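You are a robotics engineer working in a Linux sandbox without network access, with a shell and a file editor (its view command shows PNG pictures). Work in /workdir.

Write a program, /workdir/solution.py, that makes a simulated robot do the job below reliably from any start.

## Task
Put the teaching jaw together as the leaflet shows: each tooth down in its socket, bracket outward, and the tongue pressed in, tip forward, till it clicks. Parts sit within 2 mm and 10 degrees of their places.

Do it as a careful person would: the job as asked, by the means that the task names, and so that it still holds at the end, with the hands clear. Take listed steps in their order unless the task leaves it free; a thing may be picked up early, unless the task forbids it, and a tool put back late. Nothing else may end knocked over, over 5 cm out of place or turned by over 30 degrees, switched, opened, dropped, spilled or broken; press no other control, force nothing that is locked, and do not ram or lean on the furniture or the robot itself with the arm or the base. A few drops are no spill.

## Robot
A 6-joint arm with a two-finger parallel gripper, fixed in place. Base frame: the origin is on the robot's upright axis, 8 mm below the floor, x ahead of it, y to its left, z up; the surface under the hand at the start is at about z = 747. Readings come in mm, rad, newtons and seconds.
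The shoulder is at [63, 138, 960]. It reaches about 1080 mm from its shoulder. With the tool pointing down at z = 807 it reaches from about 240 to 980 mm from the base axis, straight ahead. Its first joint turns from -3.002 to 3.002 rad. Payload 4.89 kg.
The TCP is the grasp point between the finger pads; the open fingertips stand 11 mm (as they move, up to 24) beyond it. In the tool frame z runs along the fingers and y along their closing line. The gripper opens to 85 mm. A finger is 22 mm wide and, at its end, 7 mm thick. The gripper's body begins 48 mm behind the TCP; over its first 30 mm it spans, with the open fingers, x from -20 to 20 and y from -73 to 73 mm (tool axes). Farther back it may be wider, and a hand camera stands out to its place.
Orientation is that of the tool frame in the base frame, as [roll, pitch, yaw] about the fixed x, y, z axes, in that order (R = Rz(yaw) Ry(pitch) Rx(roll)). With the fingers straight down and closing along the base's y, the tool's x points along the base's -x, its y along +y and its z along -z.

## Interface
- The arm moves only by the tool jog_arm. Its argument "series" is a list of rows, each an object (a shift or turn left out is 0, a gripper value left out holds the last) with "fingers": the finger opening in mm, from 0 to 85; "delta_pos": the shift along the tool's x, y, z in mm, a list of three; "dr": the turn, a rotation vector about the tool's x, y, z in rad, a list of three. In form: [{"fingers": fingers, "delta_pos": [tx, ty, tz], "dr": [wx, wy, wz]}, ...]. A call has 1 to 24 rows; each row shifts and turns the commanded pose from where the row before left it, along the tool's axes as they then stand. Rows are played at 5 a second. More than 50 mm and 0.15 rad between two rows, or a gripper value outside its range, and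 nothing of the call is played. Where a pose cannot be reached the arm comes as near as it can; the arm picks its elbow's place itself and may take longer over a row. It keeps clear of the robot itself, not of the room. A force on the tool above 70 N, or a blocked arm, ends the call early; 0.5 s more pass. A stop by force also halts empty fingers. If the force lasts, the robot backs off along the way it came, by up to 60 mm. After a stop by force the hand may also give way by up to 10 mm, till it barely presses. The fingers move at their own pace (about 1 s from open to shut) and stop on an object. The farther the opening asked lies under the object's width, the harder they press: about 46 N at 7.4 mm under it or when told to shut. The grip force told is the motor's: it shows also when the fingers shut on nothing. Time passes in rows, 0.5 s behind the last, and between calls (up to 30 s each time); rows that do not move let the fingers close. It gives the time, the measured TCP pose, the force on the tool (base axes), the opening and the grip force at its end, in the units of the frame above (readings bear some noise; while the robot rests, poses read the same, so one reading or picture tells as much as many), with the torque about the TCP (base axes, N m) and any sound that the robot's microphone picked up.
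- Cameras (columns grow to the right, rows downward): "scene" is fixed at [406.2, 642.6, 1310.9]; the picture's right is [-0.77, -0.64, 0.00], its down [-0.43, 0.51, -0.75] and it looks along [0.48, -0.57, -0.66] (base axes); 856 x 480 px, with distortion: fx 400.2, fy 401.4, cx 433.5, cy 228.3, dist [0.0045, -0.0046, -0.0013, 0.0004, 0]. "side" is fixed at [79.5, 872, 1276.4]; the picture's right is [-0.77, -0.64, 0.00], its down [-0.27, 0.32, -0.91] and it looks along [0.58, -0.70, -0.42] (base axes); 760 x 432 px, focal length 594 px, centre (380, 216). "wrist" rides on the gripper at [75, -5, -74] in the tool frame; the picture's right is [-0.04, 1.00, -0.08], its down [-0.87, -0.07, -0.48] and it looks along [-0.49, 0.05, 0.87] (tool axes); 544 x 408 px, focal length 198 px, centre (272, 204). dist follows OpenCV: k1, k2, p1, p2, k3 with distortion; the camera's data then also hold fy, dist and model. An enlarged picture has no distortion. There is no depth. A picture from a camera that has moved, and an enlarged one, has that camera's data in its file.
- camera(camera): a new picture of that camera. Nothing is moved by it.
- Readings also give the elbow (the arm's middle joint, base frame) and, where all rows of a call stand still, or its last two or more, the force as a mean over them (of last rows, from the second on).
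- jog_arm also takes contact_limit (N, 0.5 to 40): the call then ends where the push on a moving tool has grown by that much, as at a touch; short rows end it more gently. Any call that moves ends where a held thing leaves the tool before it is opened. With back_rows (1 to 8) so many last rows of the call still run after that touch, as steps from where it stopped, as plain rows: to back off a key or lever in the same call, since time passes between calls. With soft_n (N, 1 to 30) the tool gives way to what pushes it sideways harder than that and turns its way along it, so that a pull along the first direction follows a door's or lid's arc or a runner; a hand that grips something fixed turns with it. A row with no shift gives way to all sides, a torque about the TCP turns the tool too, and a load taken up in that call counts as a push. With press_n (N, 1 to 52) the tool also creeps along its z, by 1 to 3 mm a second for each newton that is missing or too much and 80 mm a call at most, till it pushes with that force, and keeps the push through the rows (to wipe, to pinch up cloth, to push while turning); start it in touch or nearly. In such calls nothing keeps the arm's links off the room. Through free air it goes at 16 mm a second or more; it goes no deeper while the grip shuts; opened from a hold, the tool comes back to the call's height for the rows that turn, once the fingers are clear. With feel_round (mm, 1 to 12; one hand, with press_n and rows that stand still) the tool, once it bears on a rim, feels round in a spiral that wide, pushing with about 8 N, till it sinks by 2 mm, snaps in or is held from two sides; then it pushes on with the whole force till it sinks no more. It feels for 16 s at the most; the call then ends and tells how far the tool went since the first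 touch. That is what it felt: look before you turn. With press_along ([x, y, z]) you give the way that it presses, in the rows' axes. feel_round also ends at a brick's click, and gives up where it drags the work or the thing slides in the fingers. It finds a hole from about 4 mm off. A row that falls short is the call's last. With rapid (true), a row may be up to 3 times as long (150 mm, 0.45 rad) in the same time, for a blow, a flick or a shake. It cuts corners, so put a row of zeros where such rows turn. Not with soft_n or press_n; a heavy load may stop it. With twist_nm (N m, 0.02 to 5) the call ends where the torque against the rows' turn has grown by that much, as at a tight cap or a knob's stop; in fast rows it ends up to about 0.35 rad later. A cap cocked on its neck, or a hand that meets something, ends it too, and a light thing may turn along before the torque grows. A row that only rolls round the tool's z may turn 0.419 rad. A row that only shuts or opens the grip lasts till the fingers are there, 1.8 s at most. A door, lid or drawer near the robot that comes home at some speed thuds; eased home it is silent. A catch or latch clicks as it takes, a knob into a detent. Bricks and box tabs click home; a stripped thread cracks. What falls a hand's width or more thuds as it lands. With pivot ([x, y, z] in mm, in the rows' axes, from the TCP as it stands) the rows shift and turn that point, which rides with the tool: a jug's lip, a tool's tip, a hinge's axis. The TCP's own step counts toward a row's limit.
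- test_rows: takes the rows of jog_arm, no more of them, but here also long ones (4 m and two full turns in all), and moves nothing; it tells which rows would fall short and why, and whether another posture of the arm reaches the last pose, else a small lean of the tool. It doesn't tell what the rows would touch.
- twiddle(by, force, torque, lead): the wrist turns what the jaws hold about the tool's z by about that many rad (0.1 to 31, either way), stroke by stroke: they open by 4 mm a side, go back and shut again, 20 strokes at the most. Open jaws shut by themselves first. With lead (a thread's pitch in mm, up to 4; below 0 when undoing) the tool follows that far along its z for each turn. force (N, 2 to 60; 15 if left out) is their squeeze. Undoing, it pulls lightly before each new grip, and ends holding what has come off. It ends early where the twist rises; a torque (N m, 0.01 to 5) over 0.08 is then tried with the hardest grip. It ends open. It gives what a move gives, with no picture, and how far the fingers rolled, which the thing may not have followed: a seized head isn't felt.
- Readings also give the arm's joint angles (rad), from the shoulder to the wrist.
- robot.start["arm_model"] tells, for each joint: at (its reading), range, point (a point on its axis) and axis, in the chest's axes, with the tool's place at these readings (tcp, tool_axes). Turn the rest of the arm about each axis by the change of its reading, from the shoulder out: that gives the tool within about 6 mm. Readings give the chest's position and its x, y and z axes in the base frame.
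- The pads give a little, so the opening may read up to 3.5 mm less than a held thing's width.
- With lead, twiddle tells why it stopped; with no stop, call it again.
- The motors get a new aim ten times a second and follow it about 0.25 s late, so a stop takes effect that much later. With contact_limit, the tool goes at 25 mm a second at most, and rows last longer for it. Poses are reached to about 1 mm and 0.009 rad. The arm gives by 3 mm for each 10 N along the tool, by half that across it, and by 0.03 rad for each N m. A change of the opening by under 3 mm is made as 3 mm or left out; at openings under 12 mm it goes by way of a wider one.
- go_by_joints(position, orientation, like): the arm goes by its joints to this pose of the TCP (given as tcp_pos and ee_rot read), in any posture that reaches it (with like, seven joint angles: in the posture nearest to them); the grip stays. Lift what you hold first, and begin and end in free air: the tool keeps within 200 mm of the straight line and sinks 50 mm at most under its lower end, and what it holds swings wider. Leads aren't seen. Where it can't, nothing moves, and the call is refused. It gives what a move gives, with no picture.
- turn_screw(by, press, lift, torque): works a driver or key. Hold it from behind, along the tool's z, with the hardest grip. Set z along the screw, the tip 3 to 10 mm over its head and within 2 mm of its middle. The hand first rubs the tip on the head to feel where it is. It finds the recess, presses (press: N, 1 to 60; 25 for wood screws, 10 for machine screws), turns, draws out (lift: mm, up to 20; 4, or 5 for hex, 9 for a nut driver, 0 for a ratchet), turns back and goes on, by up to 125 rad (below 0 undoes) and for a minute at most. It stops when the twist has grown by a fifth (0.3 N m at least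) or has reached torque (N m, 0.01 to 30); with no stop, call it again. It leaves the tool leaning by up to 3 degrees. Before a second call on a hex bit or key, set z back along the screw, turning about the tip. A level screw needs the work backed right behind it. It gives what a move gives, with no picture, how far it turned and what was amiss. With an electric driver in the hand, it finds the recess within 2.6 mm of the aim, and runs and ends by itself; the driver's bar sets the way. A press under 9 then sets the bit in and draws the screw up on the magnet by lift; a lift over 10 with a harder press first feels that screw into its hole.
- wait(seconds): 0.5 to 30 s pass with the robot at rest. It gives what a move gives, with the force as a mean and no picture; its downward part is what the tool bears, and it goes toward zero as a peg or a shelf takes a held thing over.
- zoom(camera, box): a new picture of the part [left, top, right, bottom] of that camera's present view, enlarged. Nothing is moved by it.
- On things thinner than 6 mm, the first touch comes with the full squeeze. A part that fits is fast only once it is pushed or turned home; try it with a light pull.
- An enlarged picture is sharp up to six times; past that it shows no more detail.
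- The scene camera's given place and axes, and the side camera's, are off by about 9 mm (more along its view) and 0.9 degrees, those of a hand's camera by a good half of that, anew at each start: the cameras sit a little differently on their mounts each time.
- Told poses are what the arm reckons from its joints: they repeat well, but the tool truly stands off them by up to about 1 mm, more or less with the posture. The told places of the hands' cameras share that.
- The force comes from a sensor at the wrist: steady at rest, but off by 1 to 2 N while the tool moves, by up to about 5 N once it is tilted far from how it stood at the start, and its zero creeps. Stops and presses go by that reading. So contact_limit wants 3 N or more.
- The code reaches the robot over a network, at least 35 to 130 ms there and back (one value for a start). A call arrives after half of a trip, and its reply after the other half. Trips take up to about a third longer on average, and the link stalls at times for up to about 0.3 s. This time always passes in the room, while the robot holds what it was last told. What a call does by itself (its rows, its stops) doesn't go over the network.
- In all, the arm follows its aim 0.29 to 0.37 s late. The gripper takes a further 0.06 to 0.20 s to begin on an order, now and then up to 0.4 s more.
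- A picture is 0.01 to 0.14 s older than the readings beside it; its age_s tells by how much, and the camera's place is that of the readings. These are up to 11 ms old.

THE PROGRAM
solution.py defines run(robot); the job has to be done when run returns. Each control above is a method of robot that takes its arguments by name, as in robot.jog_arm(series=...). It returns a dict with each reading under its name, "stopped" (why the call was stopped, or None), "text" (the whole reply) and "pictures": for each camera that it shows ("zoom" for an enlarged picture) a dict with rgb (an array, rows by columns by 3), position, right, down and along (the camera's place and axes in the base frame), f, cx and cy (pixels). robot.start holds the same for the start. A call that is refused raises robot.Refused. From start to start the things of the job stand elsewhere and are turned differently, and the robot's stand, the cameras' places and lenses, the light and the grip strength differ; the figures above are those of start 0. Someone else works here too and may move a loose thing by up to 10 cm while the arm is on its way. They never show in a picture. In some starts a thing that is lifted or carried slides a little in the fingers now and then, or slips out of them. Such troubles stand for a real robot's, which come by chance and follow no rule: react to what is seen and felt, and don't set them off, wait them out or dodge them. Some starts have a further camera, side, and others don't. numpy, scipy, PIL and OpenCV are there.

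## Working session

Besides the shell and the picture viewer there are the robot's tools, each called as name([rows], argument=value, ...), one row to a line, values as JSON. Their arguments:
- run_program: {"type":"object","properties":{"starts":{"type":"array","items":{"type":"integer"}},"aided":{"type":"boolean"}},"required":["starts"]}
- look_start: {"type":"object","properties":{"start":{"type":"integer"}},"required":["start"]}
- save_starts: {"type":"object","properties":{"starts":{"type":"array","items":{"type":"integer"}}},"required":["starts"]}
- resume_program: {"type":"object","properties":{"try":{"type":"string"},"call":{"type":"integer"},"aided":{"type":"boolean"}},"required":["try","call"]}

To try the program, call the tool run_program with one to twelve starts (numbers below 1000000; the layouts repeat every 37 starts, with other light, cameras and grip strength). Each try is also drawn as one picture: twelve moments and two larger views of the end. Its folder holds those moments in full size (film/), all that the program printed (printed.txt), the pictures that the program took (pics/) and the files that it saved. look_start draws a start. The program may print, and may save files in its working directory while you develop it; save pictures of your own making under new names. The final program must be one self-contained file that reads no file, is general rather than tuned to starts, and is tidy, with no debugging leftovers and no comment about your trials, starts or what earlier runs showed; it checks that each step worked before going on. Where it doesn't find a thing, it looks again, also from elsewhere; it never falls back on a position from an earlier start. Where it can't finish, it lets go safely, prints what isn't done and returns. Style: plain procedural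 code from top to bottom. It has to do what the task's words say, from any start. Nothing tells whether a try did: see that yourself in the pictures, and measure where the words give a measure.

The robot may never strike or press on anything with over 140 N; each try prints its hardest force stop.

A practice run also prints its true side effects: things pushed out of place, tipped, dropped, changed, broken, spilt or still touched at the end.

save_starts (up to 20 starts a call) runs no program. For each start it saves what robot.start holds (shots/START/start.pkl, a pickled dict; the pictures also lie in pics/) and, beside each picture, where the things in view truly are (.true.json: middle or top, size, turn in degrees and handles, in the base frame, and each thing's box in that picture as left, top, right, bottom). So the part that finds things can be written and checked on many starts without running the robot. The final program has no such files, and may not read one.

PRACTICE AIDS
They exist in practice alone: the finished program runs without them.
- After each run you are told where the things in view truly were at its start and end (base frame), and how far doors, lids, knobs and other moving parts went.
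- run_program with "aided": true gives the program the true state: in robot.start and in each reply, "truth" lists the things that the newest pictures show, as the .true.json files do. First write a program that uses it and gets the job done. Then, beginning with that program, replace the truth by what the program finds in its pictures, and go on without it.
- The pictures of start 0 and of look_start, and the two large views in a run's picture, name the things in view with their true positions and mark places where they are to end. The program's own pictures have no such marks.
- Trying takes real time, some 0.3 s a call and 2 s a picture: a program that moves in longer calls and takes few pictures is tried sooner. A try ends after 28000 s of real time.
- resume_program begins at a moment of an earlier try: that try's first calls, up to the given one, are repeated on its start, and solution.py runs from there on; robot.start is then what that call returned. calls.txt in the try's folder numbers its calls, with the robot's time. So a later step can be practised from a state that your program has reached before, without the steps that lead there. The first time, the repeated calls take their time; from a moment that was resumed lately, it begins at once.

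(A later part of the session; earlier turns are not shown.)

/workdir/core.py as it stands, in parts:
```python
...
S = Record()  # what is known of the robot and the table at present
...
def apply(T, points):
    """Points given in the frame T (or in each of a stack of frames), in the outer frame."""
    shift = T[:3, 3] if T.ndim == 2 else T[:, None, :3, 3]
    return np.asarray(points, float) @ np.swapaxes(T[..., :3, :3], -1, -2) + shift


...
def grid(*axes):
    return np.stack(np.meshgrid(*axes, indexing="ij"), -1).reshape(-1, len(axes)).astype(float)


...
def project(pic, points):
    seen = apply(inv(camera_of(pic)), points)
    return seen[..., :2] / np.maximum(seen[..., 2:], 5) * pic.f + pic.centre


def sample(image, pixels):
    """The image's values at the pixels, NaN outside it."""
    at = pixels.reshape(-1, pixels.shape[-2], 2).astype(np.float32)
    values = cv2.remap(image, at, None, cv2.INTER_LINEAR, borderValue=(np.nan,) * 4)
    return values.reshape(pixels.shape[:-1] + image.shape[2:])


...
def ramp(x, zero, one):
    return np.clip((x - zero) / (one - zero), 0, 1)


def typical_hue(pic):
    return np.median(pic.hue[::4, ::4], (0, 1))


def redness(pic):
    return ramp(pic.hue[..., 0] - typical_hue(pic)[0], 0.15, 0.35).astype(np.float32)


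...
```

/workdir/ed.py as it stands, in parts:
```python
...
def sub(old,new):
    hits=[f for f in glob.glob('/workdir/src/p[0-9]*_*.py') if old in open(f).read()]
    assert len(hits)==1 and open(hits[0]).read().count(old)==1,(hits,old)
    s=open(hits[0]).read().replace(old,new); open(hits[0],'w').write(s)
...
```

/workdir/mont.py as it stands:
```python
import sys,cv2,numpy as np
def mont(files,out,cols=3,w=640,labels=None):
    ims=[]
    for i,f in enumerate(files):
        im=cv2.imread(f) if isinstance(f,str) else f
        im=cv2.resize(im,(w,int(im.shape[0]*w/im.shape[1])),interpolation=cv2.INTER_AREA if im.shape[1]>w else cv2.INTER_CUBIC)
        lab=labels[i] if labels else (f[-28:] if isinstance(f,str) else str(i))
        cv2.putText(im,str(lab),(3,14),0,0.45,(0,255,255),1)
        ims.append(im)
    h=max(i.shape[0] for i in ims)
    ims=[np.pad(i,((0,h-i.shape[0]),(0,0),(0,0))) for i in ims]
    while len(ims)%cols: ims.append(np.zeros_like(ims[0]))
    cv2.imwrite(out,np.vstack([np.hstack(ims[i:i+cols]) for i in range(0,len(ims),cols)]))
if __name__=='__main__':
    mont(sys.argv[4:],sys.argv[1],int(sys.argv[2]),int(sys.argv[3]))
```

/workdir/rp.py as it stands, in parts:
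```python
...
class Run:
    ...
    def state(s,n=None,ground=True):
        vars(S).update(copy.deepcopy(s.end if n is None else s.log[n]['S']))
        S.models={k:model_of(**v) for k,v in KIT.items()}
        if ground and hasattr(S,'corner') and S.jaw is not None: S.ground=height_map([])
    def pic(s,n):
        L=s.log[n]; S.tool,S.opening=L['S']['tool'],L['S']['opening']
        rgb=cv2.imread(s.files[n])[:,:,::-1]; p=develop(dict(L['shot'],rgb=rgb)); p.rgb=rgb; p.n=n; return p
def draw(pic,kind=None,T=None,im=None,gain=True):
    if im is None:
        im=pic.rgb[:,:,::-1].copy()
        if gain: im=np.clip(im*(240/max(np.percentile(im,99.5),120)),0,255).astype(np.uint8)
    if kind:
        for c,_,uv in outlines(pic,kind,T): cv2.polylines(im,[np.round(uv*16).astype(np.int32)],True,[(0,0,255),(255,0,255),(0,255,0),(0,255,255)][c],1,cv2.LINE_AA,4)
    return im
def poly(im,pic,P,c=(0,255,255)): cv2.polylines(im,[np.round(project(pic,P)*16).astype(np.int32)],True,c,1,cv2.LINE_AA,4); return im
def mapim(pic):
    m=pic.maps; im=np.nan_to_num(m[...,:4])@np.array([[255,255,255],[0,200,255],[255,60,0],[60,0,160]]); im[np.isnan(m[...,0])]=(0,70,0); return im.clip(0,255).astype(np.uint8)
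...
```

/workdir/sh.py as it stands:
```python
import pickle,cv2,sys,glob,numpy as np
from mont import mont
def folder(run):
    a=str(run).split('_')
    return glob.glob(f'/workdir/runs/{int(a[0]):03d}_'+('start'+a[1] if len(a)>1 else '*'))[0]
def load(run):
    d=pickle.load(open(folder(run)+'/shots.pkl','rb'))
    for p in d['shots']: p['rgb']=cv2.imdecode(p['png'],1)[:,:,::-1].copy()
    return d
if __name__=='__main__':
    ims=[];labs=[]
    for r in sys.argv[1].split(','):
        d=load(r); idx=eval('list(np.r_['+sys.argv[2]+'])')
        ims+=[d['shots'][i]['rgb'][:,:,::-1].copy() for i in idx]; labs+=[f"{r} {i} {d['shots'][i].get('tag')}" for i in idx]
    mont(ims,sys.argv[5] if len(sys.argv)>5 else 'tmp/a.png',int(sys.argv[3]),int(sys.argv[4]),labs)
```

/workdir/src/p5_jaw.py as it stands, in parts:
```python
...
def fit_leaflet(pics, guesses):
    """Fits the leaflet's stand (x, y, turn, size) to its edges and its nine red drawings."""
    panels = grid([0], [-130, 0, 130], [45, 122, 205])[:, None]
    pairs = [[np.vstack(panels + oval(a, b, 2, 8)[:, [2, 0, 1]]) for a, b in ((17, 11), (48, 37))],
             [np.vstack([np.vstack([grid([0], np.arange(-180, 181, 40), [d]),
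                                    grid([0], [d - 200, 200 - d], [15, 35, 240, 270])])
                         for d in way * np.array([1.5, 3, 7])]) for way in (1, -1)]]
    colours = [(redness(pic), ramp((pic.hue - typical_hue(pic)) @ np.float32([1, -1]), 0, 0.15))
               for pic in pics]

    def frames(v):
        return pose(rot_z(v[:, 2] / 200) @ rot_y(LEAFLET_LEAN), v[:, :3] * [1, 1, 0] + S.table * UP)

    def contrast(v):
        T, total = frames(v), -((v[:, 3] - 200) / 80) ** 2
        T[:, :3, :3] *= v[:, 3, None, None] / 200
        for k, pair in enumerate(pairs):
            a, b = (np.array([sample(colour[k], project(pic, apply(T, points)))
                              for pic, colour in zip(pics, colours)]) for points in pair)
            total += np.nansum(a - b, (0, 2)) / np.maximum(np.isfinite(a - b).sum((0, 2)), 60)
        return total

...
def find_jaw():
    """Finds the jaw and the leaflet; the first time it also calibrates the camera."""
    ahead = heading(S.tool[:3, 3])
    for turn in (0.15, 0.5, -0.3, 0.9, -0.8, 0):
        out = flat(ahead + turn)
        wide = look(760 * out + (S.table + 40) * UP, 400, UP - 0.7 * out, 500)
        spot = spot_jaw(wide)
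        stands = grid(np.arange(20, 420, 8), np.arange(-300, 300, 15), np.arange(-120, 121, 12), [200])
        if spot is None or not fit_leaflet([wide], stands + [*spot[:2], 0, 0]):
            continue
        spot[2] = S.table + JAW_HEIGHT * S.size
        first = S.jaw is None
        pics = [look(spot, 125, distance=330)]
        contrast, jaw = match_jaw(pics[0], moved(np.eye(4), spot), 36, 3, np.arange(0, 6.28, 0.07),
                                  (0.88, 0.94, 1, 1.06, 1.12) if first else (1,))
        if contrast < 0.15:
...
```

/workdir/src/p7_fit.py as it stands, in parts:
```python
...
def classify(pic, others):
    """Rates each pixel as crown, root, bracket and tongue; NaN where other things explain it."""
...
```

```bash
cd /workdir && cat src/p7_fit.py src/p10_run.py src/devtail.py build.py ed.py rp.py k3.py k2.py
```

```text
# ---------------------------------------------------------------- measuring parts

def classify(pic, others):
    """Rates each pixel as crown, root, bracket and tongue; NaN where other things explain it."""
    red, blue = np.moveaxis(pic.hue - S.white, -1, 0)
    cool = np.where(covered(pic, [rack - 0.04 * (rack - rack.mean(0)) for rack in S.racks], 0),
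                    -0.8, np.subtract(*(S.table_hue - S.white)))
    ivory = (ramp(red - blue, 0.75 * cool, 0.35 * cool) * ramp(red, -0.3, -0.15)
             * ramp(red + 0.3 * np.minimum(blue, 0), 0.2, 0.1) * ramp(pic.light, 3.5, 3.9))
    yellow = ramp(blue + 0.6 * np.maximum(red, 0), -0.05, -0.12)
    bracket, glow = ramp(blue, 0.3, 0.5), pic.light + blue
    rack = (red < -0.4) & (blue > S.rack_blue - 0.15) & np.isfinite(glow)
    if rack.mean() > 0.05:
        bracket *= ramp(blue - S.rack_blue, 0.05, 0.17) * ramp(glow - np.median(glow[rack]), -0.3, -0.1)
    pic.maps = np.dstack([ivory * (1 - yellow), ivory * yellow, bracket, ramp(red, 0.2, 0.4)])
    pic.maps = pic.maps.astype(np.float32)
    pic.shades = np.dstack([pic.light, 1.5 * red, 2.5 * blue]).astype(np.float32)
    parts = [apply(part.T, S.models[part.kind].crown if sunk(part.kind, part.T)
                   else S.models[part.kind].skin)[::3] for part in others]
    base = np.vstack([arch(29, 33, 96, z) for z in (-JAW_HEIGHT, -40)])
    gum = np.vstack([arch(17, 22, 80, -41), arch(12, 17, 76, -3)])
    edge = np.array([(-2, 0, -2), (-2, 0, 290), (180, 0, 105)]) * S.leaflet.size[1] / LEAFLET_SIZE[1]
    stand = apply(S.leaflet.T, np.vstack([edge + [0, y * S.leaflet.size[0], 0] for y in (-0.51, 0.51)]))
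    unknown = covered(pic, parts, 4) | covered(pic, [base, stand]) & ~covered(pic, [gum], 0)
    pic.maps[unknown | np.isnan(pic.light)] = np.nan


def sunk(kind, T):
    """Whether a part at this pose has its root in a hole."""
    tip = apply(T, -S.models[kind].depth * UP)
    return T[2, 2] > 0.8 and height_at(S.ground, tip) > max(tip[2] + 8, S.table + 20)


def outlines(pic, kind, T):
    """The colour, corners and corner pixels of each piece of a part, from far to near."""
    pieces = S.models[kind].pieces
    order = [FLESH]
    if kind != "tongue":
        eye = apply(inv(T), camera_of(pic)[:3, 3])
        order = [CROWN] if sunk(kind, T) else [ROOT, CROWN] if eye[2] > 0 else [CROWN, ROOT]
        order.insert(len(order) if eye[1] < pieces[BRACKET][0, 1] + 0.1 * norm(eye) else 0, BRACKET)
    found = []
    for colour in order:
        points = apply(T, pieces[colour])
        pixels = project(pic, points)
        hull = cv2.convexHull(pixels.astype(np.float32), returnPoints=False)[:, 0]
        found.append((colour, points[hull], pixels[hull]))
    return found


def edges(pic, kind, T, reach):
    """Seeks the part's edges within reach of its outline.

    Gives points of the outline, their outward directions, how far out the edge is, and weights.
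    """
    camera = camera_of(pic)
    pixel = ((T[:3, 3] - camera[:3, 3]) @ camera[:3, 2]) / pic.f
    probes = np.zeros((0, 8))
    for colour, points, pixels in outlines(pic, kind, T):
        corners = np.column_stack([points, pixels])
        sides = np.roll(corners, -1, 0) - corners
        lengths, count = norm(sides[:, 3:]), (40, 28, 12, 60)[colour]
        ends, normals = np.cumsum(lengths), unit(sides[:, [4, 3]] * [1, -1])
        at = (np.arange(count) + 0.5) / count * ends[-1]
        i = np.searchsorted(ends, at)
        spots = corners[i] + sides[i] * (1 - (ends[i] - at) / lengths[i])[:, None]
        outside = (probes[:, 3:5] @ normals.T - np.sum(pixels * normals, 1)).max(1) > 0.3 / pixel
        probes = np.vstack([probes[outside], np.c_[spots, normals[i], [colour] * count]])
    points, pixels, normals = probes[:, :3], probes[:, 3:5], probes[:, 5:7]
    step = max(reach / pixel / 12, 0.3)
    rays = pixels[:, None] + step * np.arange(-17, 18)[:, None] * normals[:, None]
    own = sample(pic.maps, rays)[np.arange(len(probes)), :, probes[:, 7].astype(int)]
    runs = np.lib.stride_tricks.sliding_window_view(own, 5, 1).mean(-1)
    inside, outside = runs[:, :25], runs[:, 6:]
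    shades, gap = sample(pic.shades, rays), int(np.clip(round(0.8 / step), 1, 3))
    change = norm(shades[:, 5 + gap:30 + gap] - shades[:, 5 - gap:30 - gap])
    merit = np.nan_to_num(0.6 * (inside - outside) + change / (change + 0.2) * (1 + inside) / 2
                          - 0.12 * np.linspace(-1, 1, 25) ** 2)
    weights = ramp(merit.max(1), 0.1, 0.6) * np.isfinite(own[:, 11:24]).all(1)
    seen = apply(inv(camera), points)
    outward = np.c_[normals, -np.sum(normals * seen[:, :2], 1) / seen[:, 2]] @ camera[:3, :3].T
    return points, outward, (merit.argmax(1) - 12) * step * seen[:, 2] / pic.f, weights


def fit(pics, kind, T, slack=(5, 5, 3, 0.5, 0.5, 0.5), axes=np.eye(3), reaches=(6, 4, 2.5, 1.5, 1)):
    """Moves a part's pose till its outlines lie on the edges in the pictures.

    slack tells how freely it may shift along the axes and turn about them.
    """
    spring = np.kron(np.eye(2), axes.T) / np.array(slack)[:, None]
    spring, total = spring.T @ spring, np.zeros(6)
    for reach in reaches:
        points, outward, off, weights = map(np.concatenate, zip(*[edges(pic, kind, T, reach)
                                                                  for pic in pics]))
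        middle = apply(T, S.models[kind].middle)
        A, change = np.c_[outward, np.cross(points - middle, outward)], np.zeros(6)
        for soft in (0.8, 0.4, 0.25):
            w = weights / (1 + ((off - A @ change) / (soft * reach)) ** 2) / (0.3 * reach) ** 2
            change = np.linalg.solve(A.T @ (A * w[:, None]) + spring, A.T @ (w * off) - spring @ total)
        total += change
        R = rot(change[3:])
        T = pose(R, middle + change[:3] - R @ middle) @ T
    return T


def agreement(pics, kind, T):
    """How well the part's colours at this pose overlap those in the pictures, from 0 to 1."""
    shared, either = 0, 100
    for pic in pics:
        pieces = outlines(pic, kind, T)
        pixels = np.vstack([piece[2] for piece in pieces])
        step = np.ptp(pixels, axis=0).max() / 50
        corner, drawn = pixels.min(0) - 7 * step, np.full((64, 64), 9, np.uint8)
        for colour, _, pixels in pieces:
            fill_hull(drawn, (pixels - corner) / step, colour)
        maps = sample(pic.maps, corner + step * np.mgrid[:64, :64].T)
        near = (cv2.erode(drawn, np.ones((9, 9))) < 9) & np.isfinite(maps[..., 0])
        either += 0.2 * np.sum(drawn[~near] < 9)
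        maps, drawn = maps[near], drawn[near]
        for colour in S.models[kind].pieces:
            weight, fill = (2, 0.7) if colour == BRACKET else (1, 1)
            own = drawn == colour
            shared += weight * maps[own, colour].sum()
            either += weight * (fill * own.sum() + maps[~own, colour].sum())
    return shared / either


def rests(kind, T):
    """1 for a pose that bears on the table, a rack or the jaw; less if it floats or sinks."""
    points = apply(T, S.models[kind].crown if sunk(kind, T) else S.models[kind].skin)
    return 1 - 0.2 * ramp(abs((points[:, 2] - height_at(S.ground, points)).min()), 2, 10)


def bulk(pics, spot, colour, radius):
    """The middle of the lump that has this colour in all pictures near the spot, and its volume."""
    span = np.linspace(-2.5, 2.5, 31) * radius
    cells = spot + grid(span, span, span).reshape(31, 31, 31, 3)
    seen = np.array([sample(pic.maps, project(pic, cells))[..., colour] for pic in pics])
    solid = np.nan_to_num(seen, nan=0.5).min(0) * np.nan_to_num(seen).max(0)
    solid *= cells[..., 2] > height_at(S.ground, cells)
    nearness = np.exp(-(norm(cells - spot) / (2.5 * radius)) ** 2)
    middle = cells.reshape(-1, 3)[(gaussian_filter(solid, 2) * nearness).argmax()]
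    for _ in range(3):
        weights = (solid + 1e-6) * (norm(cells - middle) < radius)
        middle = np.tensordot(weights, cells, 3) / weights.sum()
    return middle, weights.sum() * (span[1] - span[0]) ** 3


def best_fit(pics, kind, middle, turns, count):
    """The part fitted from those turns about its middle that suit the pictures best."""
    Ts = sorted((pose(R, middle - R @ S.models[kind].middle) for R in turns),
                key=lambda T: -agreement(pics, kind, T))
    Ts = [fit(pics, kind, T) for T in Ts[:count]]
    parts = [Record(kind=kind, T=T, seat=None, tries=0,
                    score=agreement(pics, kind, T) * rests(kind, T)) for T in Ts]
    return max(parts, key=lambda part: part.score)


def identify(pics, spot, kinds):
    """Which of these kinds of part is at the spot, and how it lies; None if none is."""
    tongue = kinds == ["tongue"]
    middle, volume = bulk(pics, spot, FLESH, 50) if tongue else bulk(pics, spot, CROWN, 20)
    if volume < 500:
        return None
    root, volume = bulk(pics, middle, ROOT, 18)
    axes = [UP, unit(middle - root)] if volume > 150 and not tongue else [UP]
    rolls = rot_z(np.arange(12) * np.pi / 6)
    for axes in (axes, unit(grid(*[[-1, 0.01, 1]] * 3))):
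        turns = np.vstack([swing(UP, axis) @ rolls for axis in axes])
        found = sorted((best_fit(pics, kind, middle, turns, 1 + min(len(axes), 4))
                        for kind in kinds), key=lambda part: -part.score)
        found += [best_fit(pics, part.kind, middle_of(part), part.T[:3, :3] @ rolls, 3)
                  for part in found[:2]]
        best = max(found, key=lambda part: part.score)
        if best.score > 0.68:
            break
    return best if best.score > 0.5 else None


def close_looks(spot, others, sides, half=42):
    hiding = height_map(others)
    pics = [look(spot, half, side, hiding=hiding) for side in sides]
    for pic in pics:
        classify(pic, others)
    return pics


def unexplained(pics, colours, least):
    """Places of patches in these colours, at least that many square mm, that no known part explains."""
    spots = []
    for pic in pics:
        classify(pic, S.parts)
        mask = (np.nan_to_num(pic.maps[..., colours]).sum(-1) > 0.5).astype(np.uint8)
        mask = cv2.morphologyEx(mask, cv2.MORPH_OPEN, np.ones((5, 5)))
        mask[[0, -1]], mask[:, [0, -1]] = 1, 1
        cv2.floodFill(mask, None, (0, 0), 0)
        _, _, stats, middles = cv2.connectedComponentsWithStats(mask)
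        depths = np.arange(100, 900, 2)
        for area, pixel in zip(stats[1:, 4], middles[1:]):
            ray = apply(camera_of(pic), np.outer(depths, [*(pixel - pic.centre) / pic.f, 1]))
            hit = np.argmax(ray[:, 2] < height_at(S.ground, ray) + 12)
            area = area * (depths[hit] / pic.f) ** 2
            if hit and least < area < 40 * least and 300 < norm(ray[hit, :2] - S.shoulder[:2]) < 1150:
                spots.append((area, ray[hit]))
    return [spot for _, spot in sorted(spots, key=lambda found: (found[0] < 4 * least, found[1][1]))]


def missing():
    """The kinds of part of which fewer are known than the jaw takes."""
    return [kind for kind in KIT
            if sum(part.kind == kind for part in S.parts) < sum(seat.kind == kind for seat in SEATS)]


def survey():
    """Looks over the table, each time from other places, and measures the parts not known yet."""
    askew = min(S.surveys, 1) * flat(2.4 * S.surveys)
    S.surveys += 1
    around = [(-140, 330), (150, 330), (150, 20), (-140, 20), (-140, -290), (150, -290)]
    pics = [look(np.r_[S.jaw[:2, 3] + offset, S.table] + 40 * askew, 215, UP + 0.3 * askew, 430)
            for offset in around]
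    fit_leaflet(pics, S.leaflet.fit + grid(*[np.arange(-12, 13, 3)] * 3, [-4, 0, 4]))
    map_racks(pics)
    S.ground = height_map([])
    for part in S.parts:
        for pic in pics:
            classify(pic, other_than(part))
        if max(agreement([pic], part.kind, part.T) for pic in pics) < 0.35:
            S.parts = other_than(part)
    for kinds, colours, least, half in ((["tongue"], [FLESH], 900, 75),
                                        (list(KIT)[:-1], [CROWN, ROOT], 60, 48)):
        visited = [np.zeros(3)]
        while set(kinds) & set(missing()) and len(visited) < 30:
            spots = [spot for spot in unexplained(pics, colours, least)
                     if norm(np.array(visited) - spot).min() > 20]
            if not spots:
                break
            visited.append(spots[0])
            sides = [UP + 0.65 * flat(heading(spots[0]) + turn) for turn in (-1.1, np.pi, 1.1)]
            part = identify(close_looks(spots[0], S.parts, sides, half), spots[0], kinds)
            if part and all(norm(middle_of(part) - middle_of(other)) > 10 for other in S.parts):
                S.parts.append(part)


def wake(robot):
    """Takes the robot's measures from its first readings."""
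    vars(S).update(robot=robot, parts=[], racks=[], held=None, heard="", leaflet=None, jaw=None,
                   white=None, surveys=0, mount=np.eye(4), shoulder=np.zeros(3), size=0.95,
                   table=742.0)
    note(robot.start)
    joints = np.delete(robot.start["joint angles"], 2)
    S.shoulder = S.tool[:3, 3] - tool_at(joints[None])[0, :3, 3]
    S.lens = robot.camera(camera="wrist")["pictures"]["wrist"]
    S.eye = inv(S.tool) @ told_pose(S.lens)


def run(robot):
    wake(robot)
    find_jaw()
    S.models = {kind: model_of(**shape) for kind, shape in KIT.items()}
    S.corner = np.r_[S.jaw[:2, 3] - np.divide(MAP_SHAPE, 2), S.table]
    survey()


# ======== development hooks
import pickle, time, copy, traceback
np.set_printoptions(precision=1, suppress=True, linewidth=200)
LOG = []; _develop = develop; _run = run; _note = note; TRUTH = []
def snap():
    return copy.deepcopy({k: v for k, v in vars(S).items() if k not in ('robot', 'lens', 'models', 'ground', 'bare')})
def develop(shot):
    pic = _develop(shot); pic.n = len(LOG)
    LOG.append(dict(S=snap(), shot={k: v for k, v in shot.items() if k != 'rgb'}, who=[f.name for f in traceback.extract_stack()][-7:-1], truth=list(TRUTH), call=Spy.calls))
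    return pic
class Spy:
    calls = 0
    def __init__(self, robot): self.r = robot; self.start = robot.start; self.Refused = robot.Refused
    def __getattr__(self, name):
        def call(**kw):
            out = getattr(self.r, name)(**kw); Spy.calls += 1
            if out.get('truth'): TRUTH[:] = out['truth']
            return out
        return call
def true_error(kind, T):
    if not TRUTH: return ''
    sk = S.models[kind].skin; c = apply(T, (sk.min(0) + sk.max(0)) / 2)
    t = min([t for t in TRUTH if 'jaw' not in t['name']] or TRUTH, key=lambda t: norm(t['centre'] - c))
    tilt = np.degrees(np.arccos(T[2, 2].clip(-1, 1)))
    return '%s d%s tilt %d/%d %s' % ('' if kind in t['name'] else 'WRONG ' + t['name'], c - t['centre'], tilt, t['tilt'], 'yaw %d' % np.degrees(wrap(heading(T[:, 0]) - np.radians(t['yaw']))) if t['tilt'] < 25 else '')
_identify = identify
def identify(pics, spot, kinds):
    t = time.process_time(); p = _identify(pics, spot, kinds)
    dlog('  ident #%d' % pics[0].n, spot, p and '%s %.2f %s' % (p.kind, p.score, true_error(p.kind, p.T)), '%.1fs' % (time.process_time() - t))
    LOG[pics[0].n]['ident'] = (spot, kinds, [q.n for q in pics], copy.deepcopy(p))
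    return p
DL = []
def dlog(*a): DL.append(' '.join(str(x) for x in a))
#HOOKS
def run(robot):
    t = time.process_time()
    try: _run(Spy(robot))
    except Exception: print(traceback.format_exc()[-900:]); dlog(traceback.format_exc())
    finally:
        pickle.dump(dict(log=LOG, S=snap(), truth=robot.start.get('truth')), open('log.pkl', 'wb'))
        dlog('cpu %.0f pics %d calls %d' % (time.process_time() - t, len(LOG), Spy.calls))
        if robot.start.get('truth') and S.jaw is not None:
            j = robot.start['truth'][0]; dlog('jaw err', apply(S.jaw, np.array([0, -1.8, -25.9]) * S.size) - j['centre'], 'size %.1f' % (S.size * 225 - j['size'][0]), 'table %.1f' % (S.table - j['foot_top_z'][0]), 'missing', missing())
        open('dlog.txt', 'w').write('\n'.join(DL) + '\n')
import sys,glob,re
parts=sorted(glob.glob('/workdir/src/p[0-9]*_*.py'),key=lambda f:int(re.search(r'/p(\d+)_',f).group(1)))
src=''.join(open(f).read() for f in parts)
open('/workdir/core.py','w').write(src)
if 'final' not in sys.argv:
    import os
    hooks=open('/workdir/src/hooks.py').read() if os.path.exists('/workdir/src/hooks.py') else ''
    src+=open('/workdir/src/devtail.py').read().replace('#HOOKS',hooks)
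    for f in sys.argv[1:]: src+=open(f).read()
open('/workdir/solution.py','w').write(src); compile(src,'s','exec')
import glob,re
def sub(old,new):
    hits=[f for f in glob.glob('/workdir/src/p[0-9]*_*.py') if old in open(f).read()]
    assert len(hits)==1 and open(hits[0]).read().count(old)==1,(hits,old)
    s=open(hits[0]).read().replace(old,new); open(hits[0],'w').write(s)
def func(name,new):
    """replace a whole top-level function"""
    for f in glob.glob('/workdir/src/p[0-9]*_*.py'):
        s=open(f).read(); m=re.search(r'^def %s\(.*?(?=^\S|\Z)'%name,s.replace('\ndef %s('%name,'\ndef %s('%name),re.S|re.M)
        if m:
            open(f,'w').write(s[:m.start()]+(new.strip('\n')+'\n\n\n' if new else '')+s[m.end():]); return
    raise KeyError(name)
import core,pickle,glob,time,sys,copy
from core import *
from mont import mont
from sh import folder
np.set_printoptions(precision=2,suppress=True,linewidth=190)
class Run:
    def __init__(s,name):
        s.dir=folder(name); d=pickle.load(open(s.dir+'/log.pkl','rb')); s.log=d['log']; s.end=d['S']; s.truth=d['truth']; s.name=name
        s.files=sorted(glob.glob(s.dir+'/pics/*_zoom.png'),key=lambda f:int(f.split('/')[-1].split('_')[0]))[-len(s.log):]
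    def state(s,n=None,ground=True):
        vars(S).update(copy.deepcopy(s.end if n is None else s.log[n]['S']))
        S.models={k:model_of(**v) for k,v in KIT.items()}
        if ground and hasattr(S,'corner') and S.jaw is not None: S.ground=height_map([])
    def pic(s,n):
        L=s.log[n]; S.tool,S.opening=L['S']['tool'],L['S']['opening']
        rgb=cv2.imread(s.files[n])[:,:,::-1]; p=develop(dict(L['shot'],rgb=rgb)); p.rgb=rgb; p.n=n; return p
def draw(pic,kind=None,T=None,im=None,gain=True):
    if im is None:
        im=pic.rgb[:,:,::-1].copy()
        if gain: im=np.clip(im*(240/max(np.percentile(im,99.5),120)),0,255).astype(np.uint8)
    if kind:
        for c,_,uv in outlines(pic,kind,T): cv2.polylines(im,[np.round(uv*16).astype(np.int32)],True,[(0,0,255),(255,0,255),(0,255,0),(0,255,255)][c],1,cv2.LINE_AA,4)
    return im
def poly(im,pic,P,c=(0,255,255)): cv2.polylines(im,[np.round(project(pic,P)*16).astype(np.int32)],True,c,1,cv2.LINE_AA,4); return im
def mapim(pic):
    m=pic.maps; im=np.nan_to_num(m[...,:4])@np.array([[255,255,255],[0,200,255],[255,60,0],[60,0,160]]); im[np.isnan(m[...,0])]=(0,70,0); return im.clip(0,255).astype(np.uint8)
def terr(truth,kind,T):
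    sk=S.models[kind].skin; c=apply(T,(sk.min(0)+sk.max(0))/2); t=min([t for t in truth if 'jaw' not in t['name']],key=lambda t:norm(t['centre']-c)); return t,c-t['centre']
from rp import *
for r in sys.argv[1:]:
    R=Run(r); R.state(); sv=[n for n,L in enumerate(R.log) if 'survey' in L['who'] and 'close_looks' not in L['who']][:6]
    pics=[R.pic(n) for n in sv]
    if not hasattr(S.leaflet,'fit'):
        fit_leaflet([R.pic(0)],grid(np.arange(20, 420, 8), np.arange(-300, 300, 15), np.arange(-120, 121, 12), [200])+[*S.jaw[:2,3],0,0]); print(S.leaflet.fit)
    print(r,fit_leaflet(pics, S.leaflet.fit + grid(*[np.arange(-12, 13, 3)] * 3, [-4, 0, 4])),S.leaflet.fit)
    S.parts=[]; C=np.array([t['centre'] for t in R.truth[1:]]); sp=np.array(unexplained(pics,[CROWN,ROOT],60)); d=norm(sp[:,None]-C)
    print(' false spots',sp[d.min(1)>30].round().tolist(),'seen',(d<30).sum(0)); out=[]
    for n,L in enumerate(R.log):
        if 'ident' not in L: continue
        spot,kinds,ns,old=L['ident']; ps=[R.pic(k) for k in ns]
        for p in ps: classify(p,S.parts)
        p=identify(ps,spot,kinds)
        if p is None: out.append('#%d None'%n); continue
        t,e=terr(R.truth,p.kind,p.T); S.parts.append(p)
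        q=identify(ps,spot,[k for k in kinds if k!=p.kind]) if len(kinds)>1 else None
        rev=best_fit(ps,p.kind,middle_of(p),[p.T[:3,:3]@rot_z(np.pi)],1)
        out.append('#%d %s%s %.2f (%.2f r%.2f) e%.1f'%(n,'' if p.kind in t['name'] else 'WRONG',p.kind[:3],p.score,q.score if q else 0,rev.score,norm(e)))
    print('  ',' | '.join(out))
from rp import *
ims=[]
for r,ns in (('16_16',(42,43,44,28)),('16_12',(29,50,12,11)),('16_21',(62,56,8,10))):
    R=Run(r); R.state(); print(S.white,S.table_hue-S.white,S.rack_blue,S.leaflet.size,[ (norm(k[1]-k[0])/S.size,norm(k[2]-k[1])/S.size) for k in S.racks]); row=[]
    for n in ns:
        p=R.pic(n); classify(p,[]); im=draw(p); 
        for k in S.racks: poly(im,p,k)
        poly(im,p,apply(S.leaflet.T,np.array([[0,-.5,0],[0,.5,0],[0,.5,1],[0,-.5,1]])*[1,*S.leaflet.size]),(0,0,255))
        ims.append(im); row.append(mapim(p))
    ims+=row
mont(ims,'tmp/a.png',4,400)
```

```bash
cd /workdir && python3 - <<'E'
from ed import *
sub("stands = grid(np.arange(20, 420, 8), np.arange(-300, 300, 15), np.arange(-120, 121, 12), [200])","stands = grid(np.arange(20, 420, 9), np.arange(-300, 300, 16), np.arange(-105, 106, 15), [200])")
s=open('k3.py').read().replace("np.arange(20, 420, 8), np.arange(-300, 300, 15), np.arange(-120, 121, 12)","np.arange(20, 420, 9), np.arange(-300, 300, 16), np.arange(-105, 106, 15)"); open('k3.py','w').write(s)
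E
python3 build.py && time python3 k3.py 16_12 16_16 16_21
```

```text
[946.11 213.72   6.13 198.34]
16_12 True [942.9  213.67   8.1  200.19]
 false spots [[904.0, 106.0, 752.0], [898.0, 146.0, 751.0]] seen [2 2 2 2 3 2 1 2 3 2 2 2 2 1 0]
   #13 ton 0.94 (0.00 r0.64) e1.1 | #16 pre 0.81 (0.69 r0.70) e0.8 | #19 lar 0.93 (0.79 r0.82) e0.5 | #22 can 0.90 (0.83 r0.67) e1.0 | #25 inc 0.87 (0.64 r0.60) e0.5 | #28 None | #31 None | #34 None | #37 sma 0.91 (0.69 r0.79) e1.2 | #40 pre 0.86 (0.74 r0.76) e0.7 | #43 None | #46 inc 0.84 (0.60 r0.67) e0.5 | #49 None | #52 lar 0.91 (0.70 r0.82) e0.3 | #55 inc 0.78 (0.59 r0.64) e0.2 | #58 sma 0.92 (0.72 r0.82) e1.5 | #61 pre 0.91 (0.78 r0.76) e1.0 | #64 pre 0.89 (0.79 r0.76) e1.1 | #67 can 0.89 (0.77 r0.72) e0.7 | #70 inc 0.72 (0.00 r0.61) e0.3Traceback (most recent call last):
  File "/workdir/k3.py", line 6, in <module>
    fit_leaflet([R.pic(0)],grid(np.arange(20, 420, 9), np.arange(-300, 300, 16), np.arange(-105, 106, 15), [200])+[*S.jaw[:2,3],0,0]); print(S.leaflet.fit)
                                                                                                                                             ^^^^^^^^^^^^^
AttributeError: 'types.SimpleNamespace' object has no attribute 'fit'

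real	0m27.215s
user	0m27.002s
sys	0m0.371s
```

```bash
cd /workdir && cat > k4.py <<'E'
from rp import *
ims=[]
for r in ('16_12','16_16','16_21'):
    R=Run(r); R.state(); p=R.pic(0); im=draw(p)
    ok=fit_leaflet([p],grid(np.arange(20, 420, 9), np.arange(-300, 300, 16), np.arange(-105, 106, 15), [200])+[*S.jaw[:2,3],0,0]); print(ok)
    poly(im,p,apply(S.leaflet.T,np.array([[0,-.5,0],[0,.5,0],[0,.5,1],[0,-.5,1]])*[1,*S.leaflet.size]),(0,0,255))
    ims+=[im,cv2.cvtColor((redness(p)*255).astype(np.uint8),8),cv2.cvtColor((ramp((p.hue - typical_hue(p)) @ np.float32([1, -1]), 0, 0.15)*255).astype(np.uint8),8)]
mont(ims,'tmp/a.png',3,520)
E
python3 k4.py
```

```text
True
False
True
```

View /workdir/tmp/a.png

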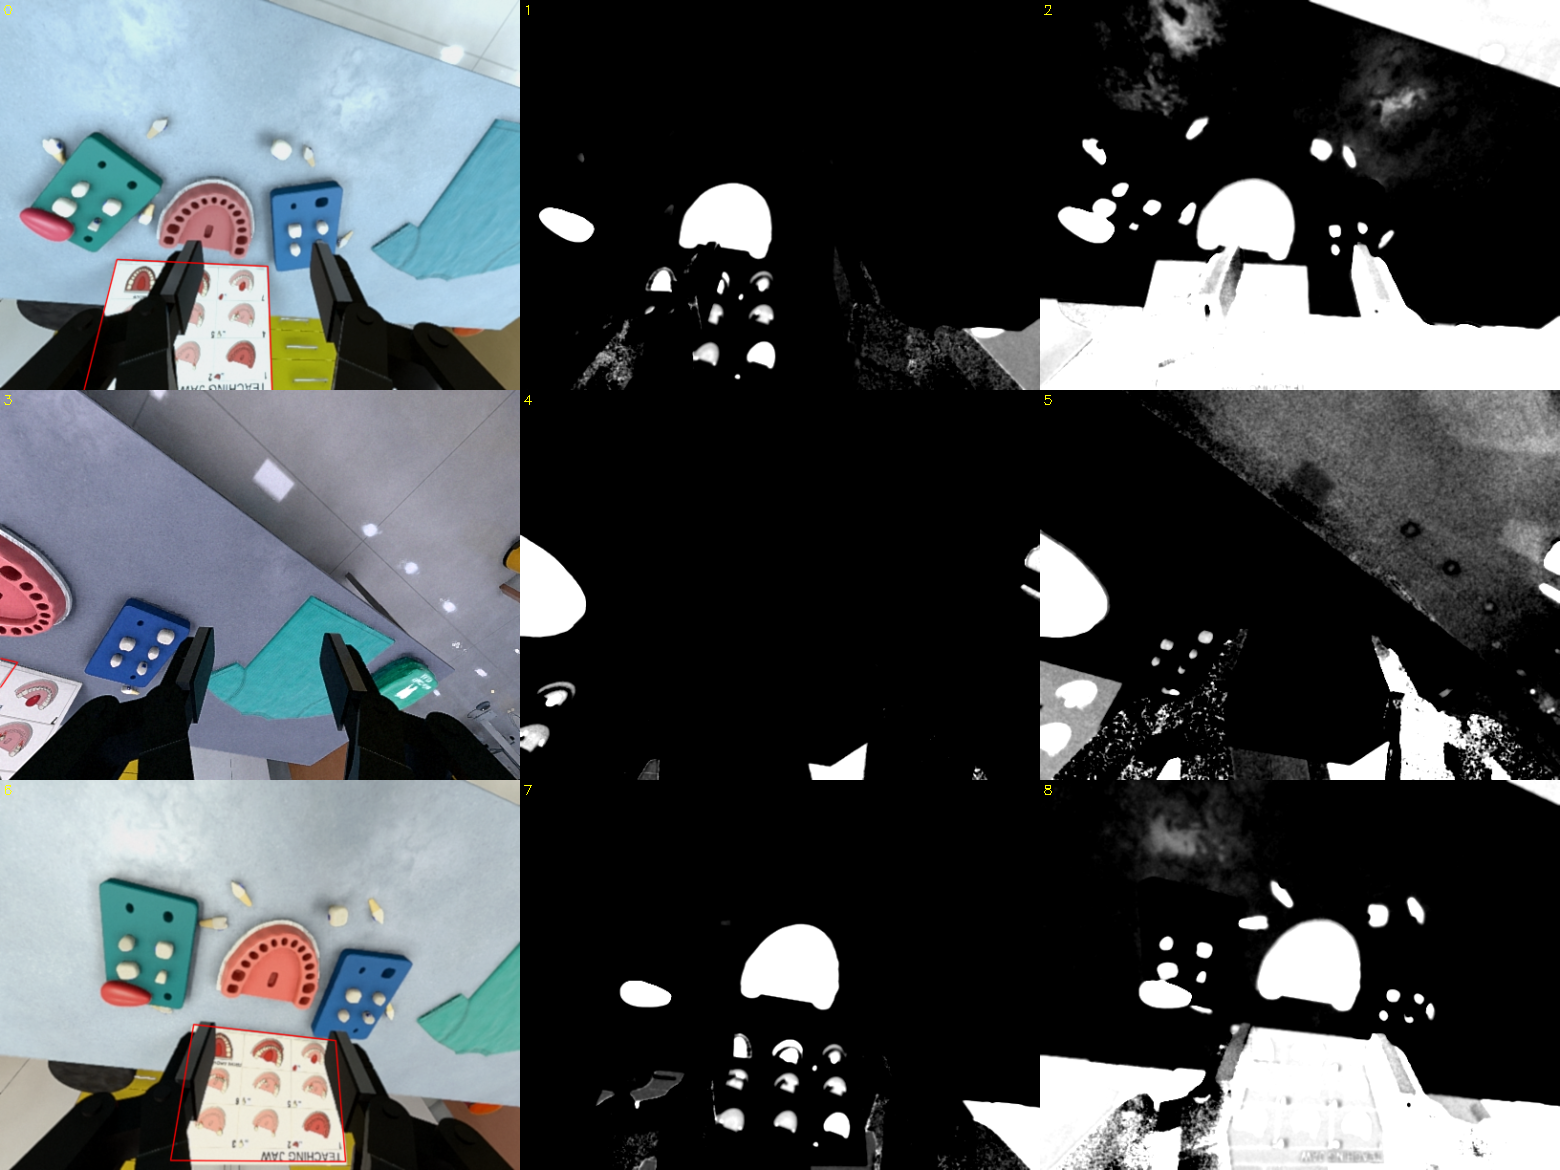

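```bash
cd /workdir && python3 - <<'E'
from ed import *
sub("a, b = (np.array([sample(colour[k], project(pic, apply(T, points)))","a, b = (np.array([sample(colour[k], project(pic, apply(T, points)))")
sub("""    colours = [(redness(pic), ramp((pic.hue - typical_hue(pic)) @ np.float32([1, -1]), 0, 0.15))
               for pic in pics]
""","""    colours = [[redness(pic), ramp((pic.hue - typical_hue(pic)) @ np.float32([1, -1]), 0, 0.15)]
               + 0 * pic.light for pic in pics]
""")
s=open('k3.py').read().replace("fit_leaflet([R.pic(0)]","fit_leaflet([R.pic(sv[0]-7)]"); open('k3.py','w').write(s)
E
python3 build.py && time python3 k3.py 16_16 16_21
```

```text
[932.54 201.47 -17.96 211.51]
16_16 True [931.17 202.85 -18.55 213.28]
 false spots [[1140.0, -103.0, 756.0], [300.0, 382.0, 757.0]] seen [2 1 2 2 1 2 2 3 2 3 1 2 2 1 0]
   #15 ton 0.94 (0.00 r0.74) e0.5 | #18 can 0.85 (0.79 r0.63) e1.1 | #21 lar 0.92 (0.80 r0.83) e0.2 | #24 sma 0.92 (0.71 r0.78) e0.5 | #27 WRONGpre 0.53 (0.00 r0.46) e2.7 | #30 pre 0.92 (0.80 r0.75) e1.1 | #33 pre 0.86 (0.74 r0.75) e0.4 | #36 None | #39 pre 0.87 (0.75 r0.78) e0.8 | #42 sma 0.89 (0.70 r0.80) e1.4 | #45 lar 0.90 (0.81 r0.83) e0.7 | #48 can 0.87 (0.79 r0.70) e0.2 | #51 pre 0.86 (0.73 r0.77) e0.9 | #54 inc 0.79 (0.00 r0.69) e1.3 | #57 inc 0.77 (0.56 r0.66) e0.5 | #60 lar 0.52 (0.51 r0.42) e379.7 | #63 None | #66 inc 0.89 (0.62 r0.57) e1.3
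[901.21 369.56   2.31 200.  ]
16_21 True [898.81 363.05   6.83 199.71]
 false spots [[317.0, 260.0, 760.0]] seen [2 1 2 2 2 2 2 3 2 2 1 2 2 2 0]
   #13 ton 0.94 (0.00 r0.68) e0.5 | #16 lar 0.93 (0.80 r0.84) e0.4 | #19 can 0.92 (0.79 r0.69) e0.4 | #22 pre 0.84 (0.74 r0.74) e0.6 | #25 inc 0.89 (0.58 r0.60) e1.1 | #28 sma 0.94 (0.72 r0.80) e0.9 | #31 pre 0.85 (0.73 r0.74) e0.5 | #34 inc 0.84 (0.60 r0.67) e0.7 | #37 None | #40 lar 0.93 (0.75 r0.82) e0.6 | #43 None | #46 inc 0.87 (0.62 r0.67) e0.7 | #49 sma 0.93 (0.68 r0.84) e1.3 | #52 pre 0.90 (0.79 r0.78) e1.8 | #55 pre 0.90 (0.80 r0.76) e1.0 | #58 can 0.87 (0.80 r0.68) e1.2 | #61 None | #64 inc 0.82 (0.61 r0.68) e0.6
real	0m52.414s
user	0m52.323s
sys	0m0.300s
```

```bash
cd /workdir && cat > k4.py <<'E'
from rp import *
ims=[]
R=Run('16_16'); R.state(); sv=[n for n,L in enumerate(R.log) if 'survey' in L['who'] and 'close_looks' not in L['who']][:6]
pics=[R.pic(n) for n in sv]
fit_leaflet(pics,np.array([[931.17,202.85,-18.55,213.28]]))
for ns in ((27,28,29),(60,61,62)):
    row=[]
    for n in ns:
        p=R.pic(n); classify(p,[]); im=draw(p)
        poly(im,p,apply(S.leaflet.T,np.array([[0,-.5,0],[0,.5,0],[0,.5,.2],[0,-.5,.2]])*[1,*S.leaflet.size]),(0,0,255))
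        ims.append(im); row.append(mapim(p))
    ims+=row
mont(ims,'tmp/a.png',3,440)
E
python3 k4.py
```

```text
(no output)
```

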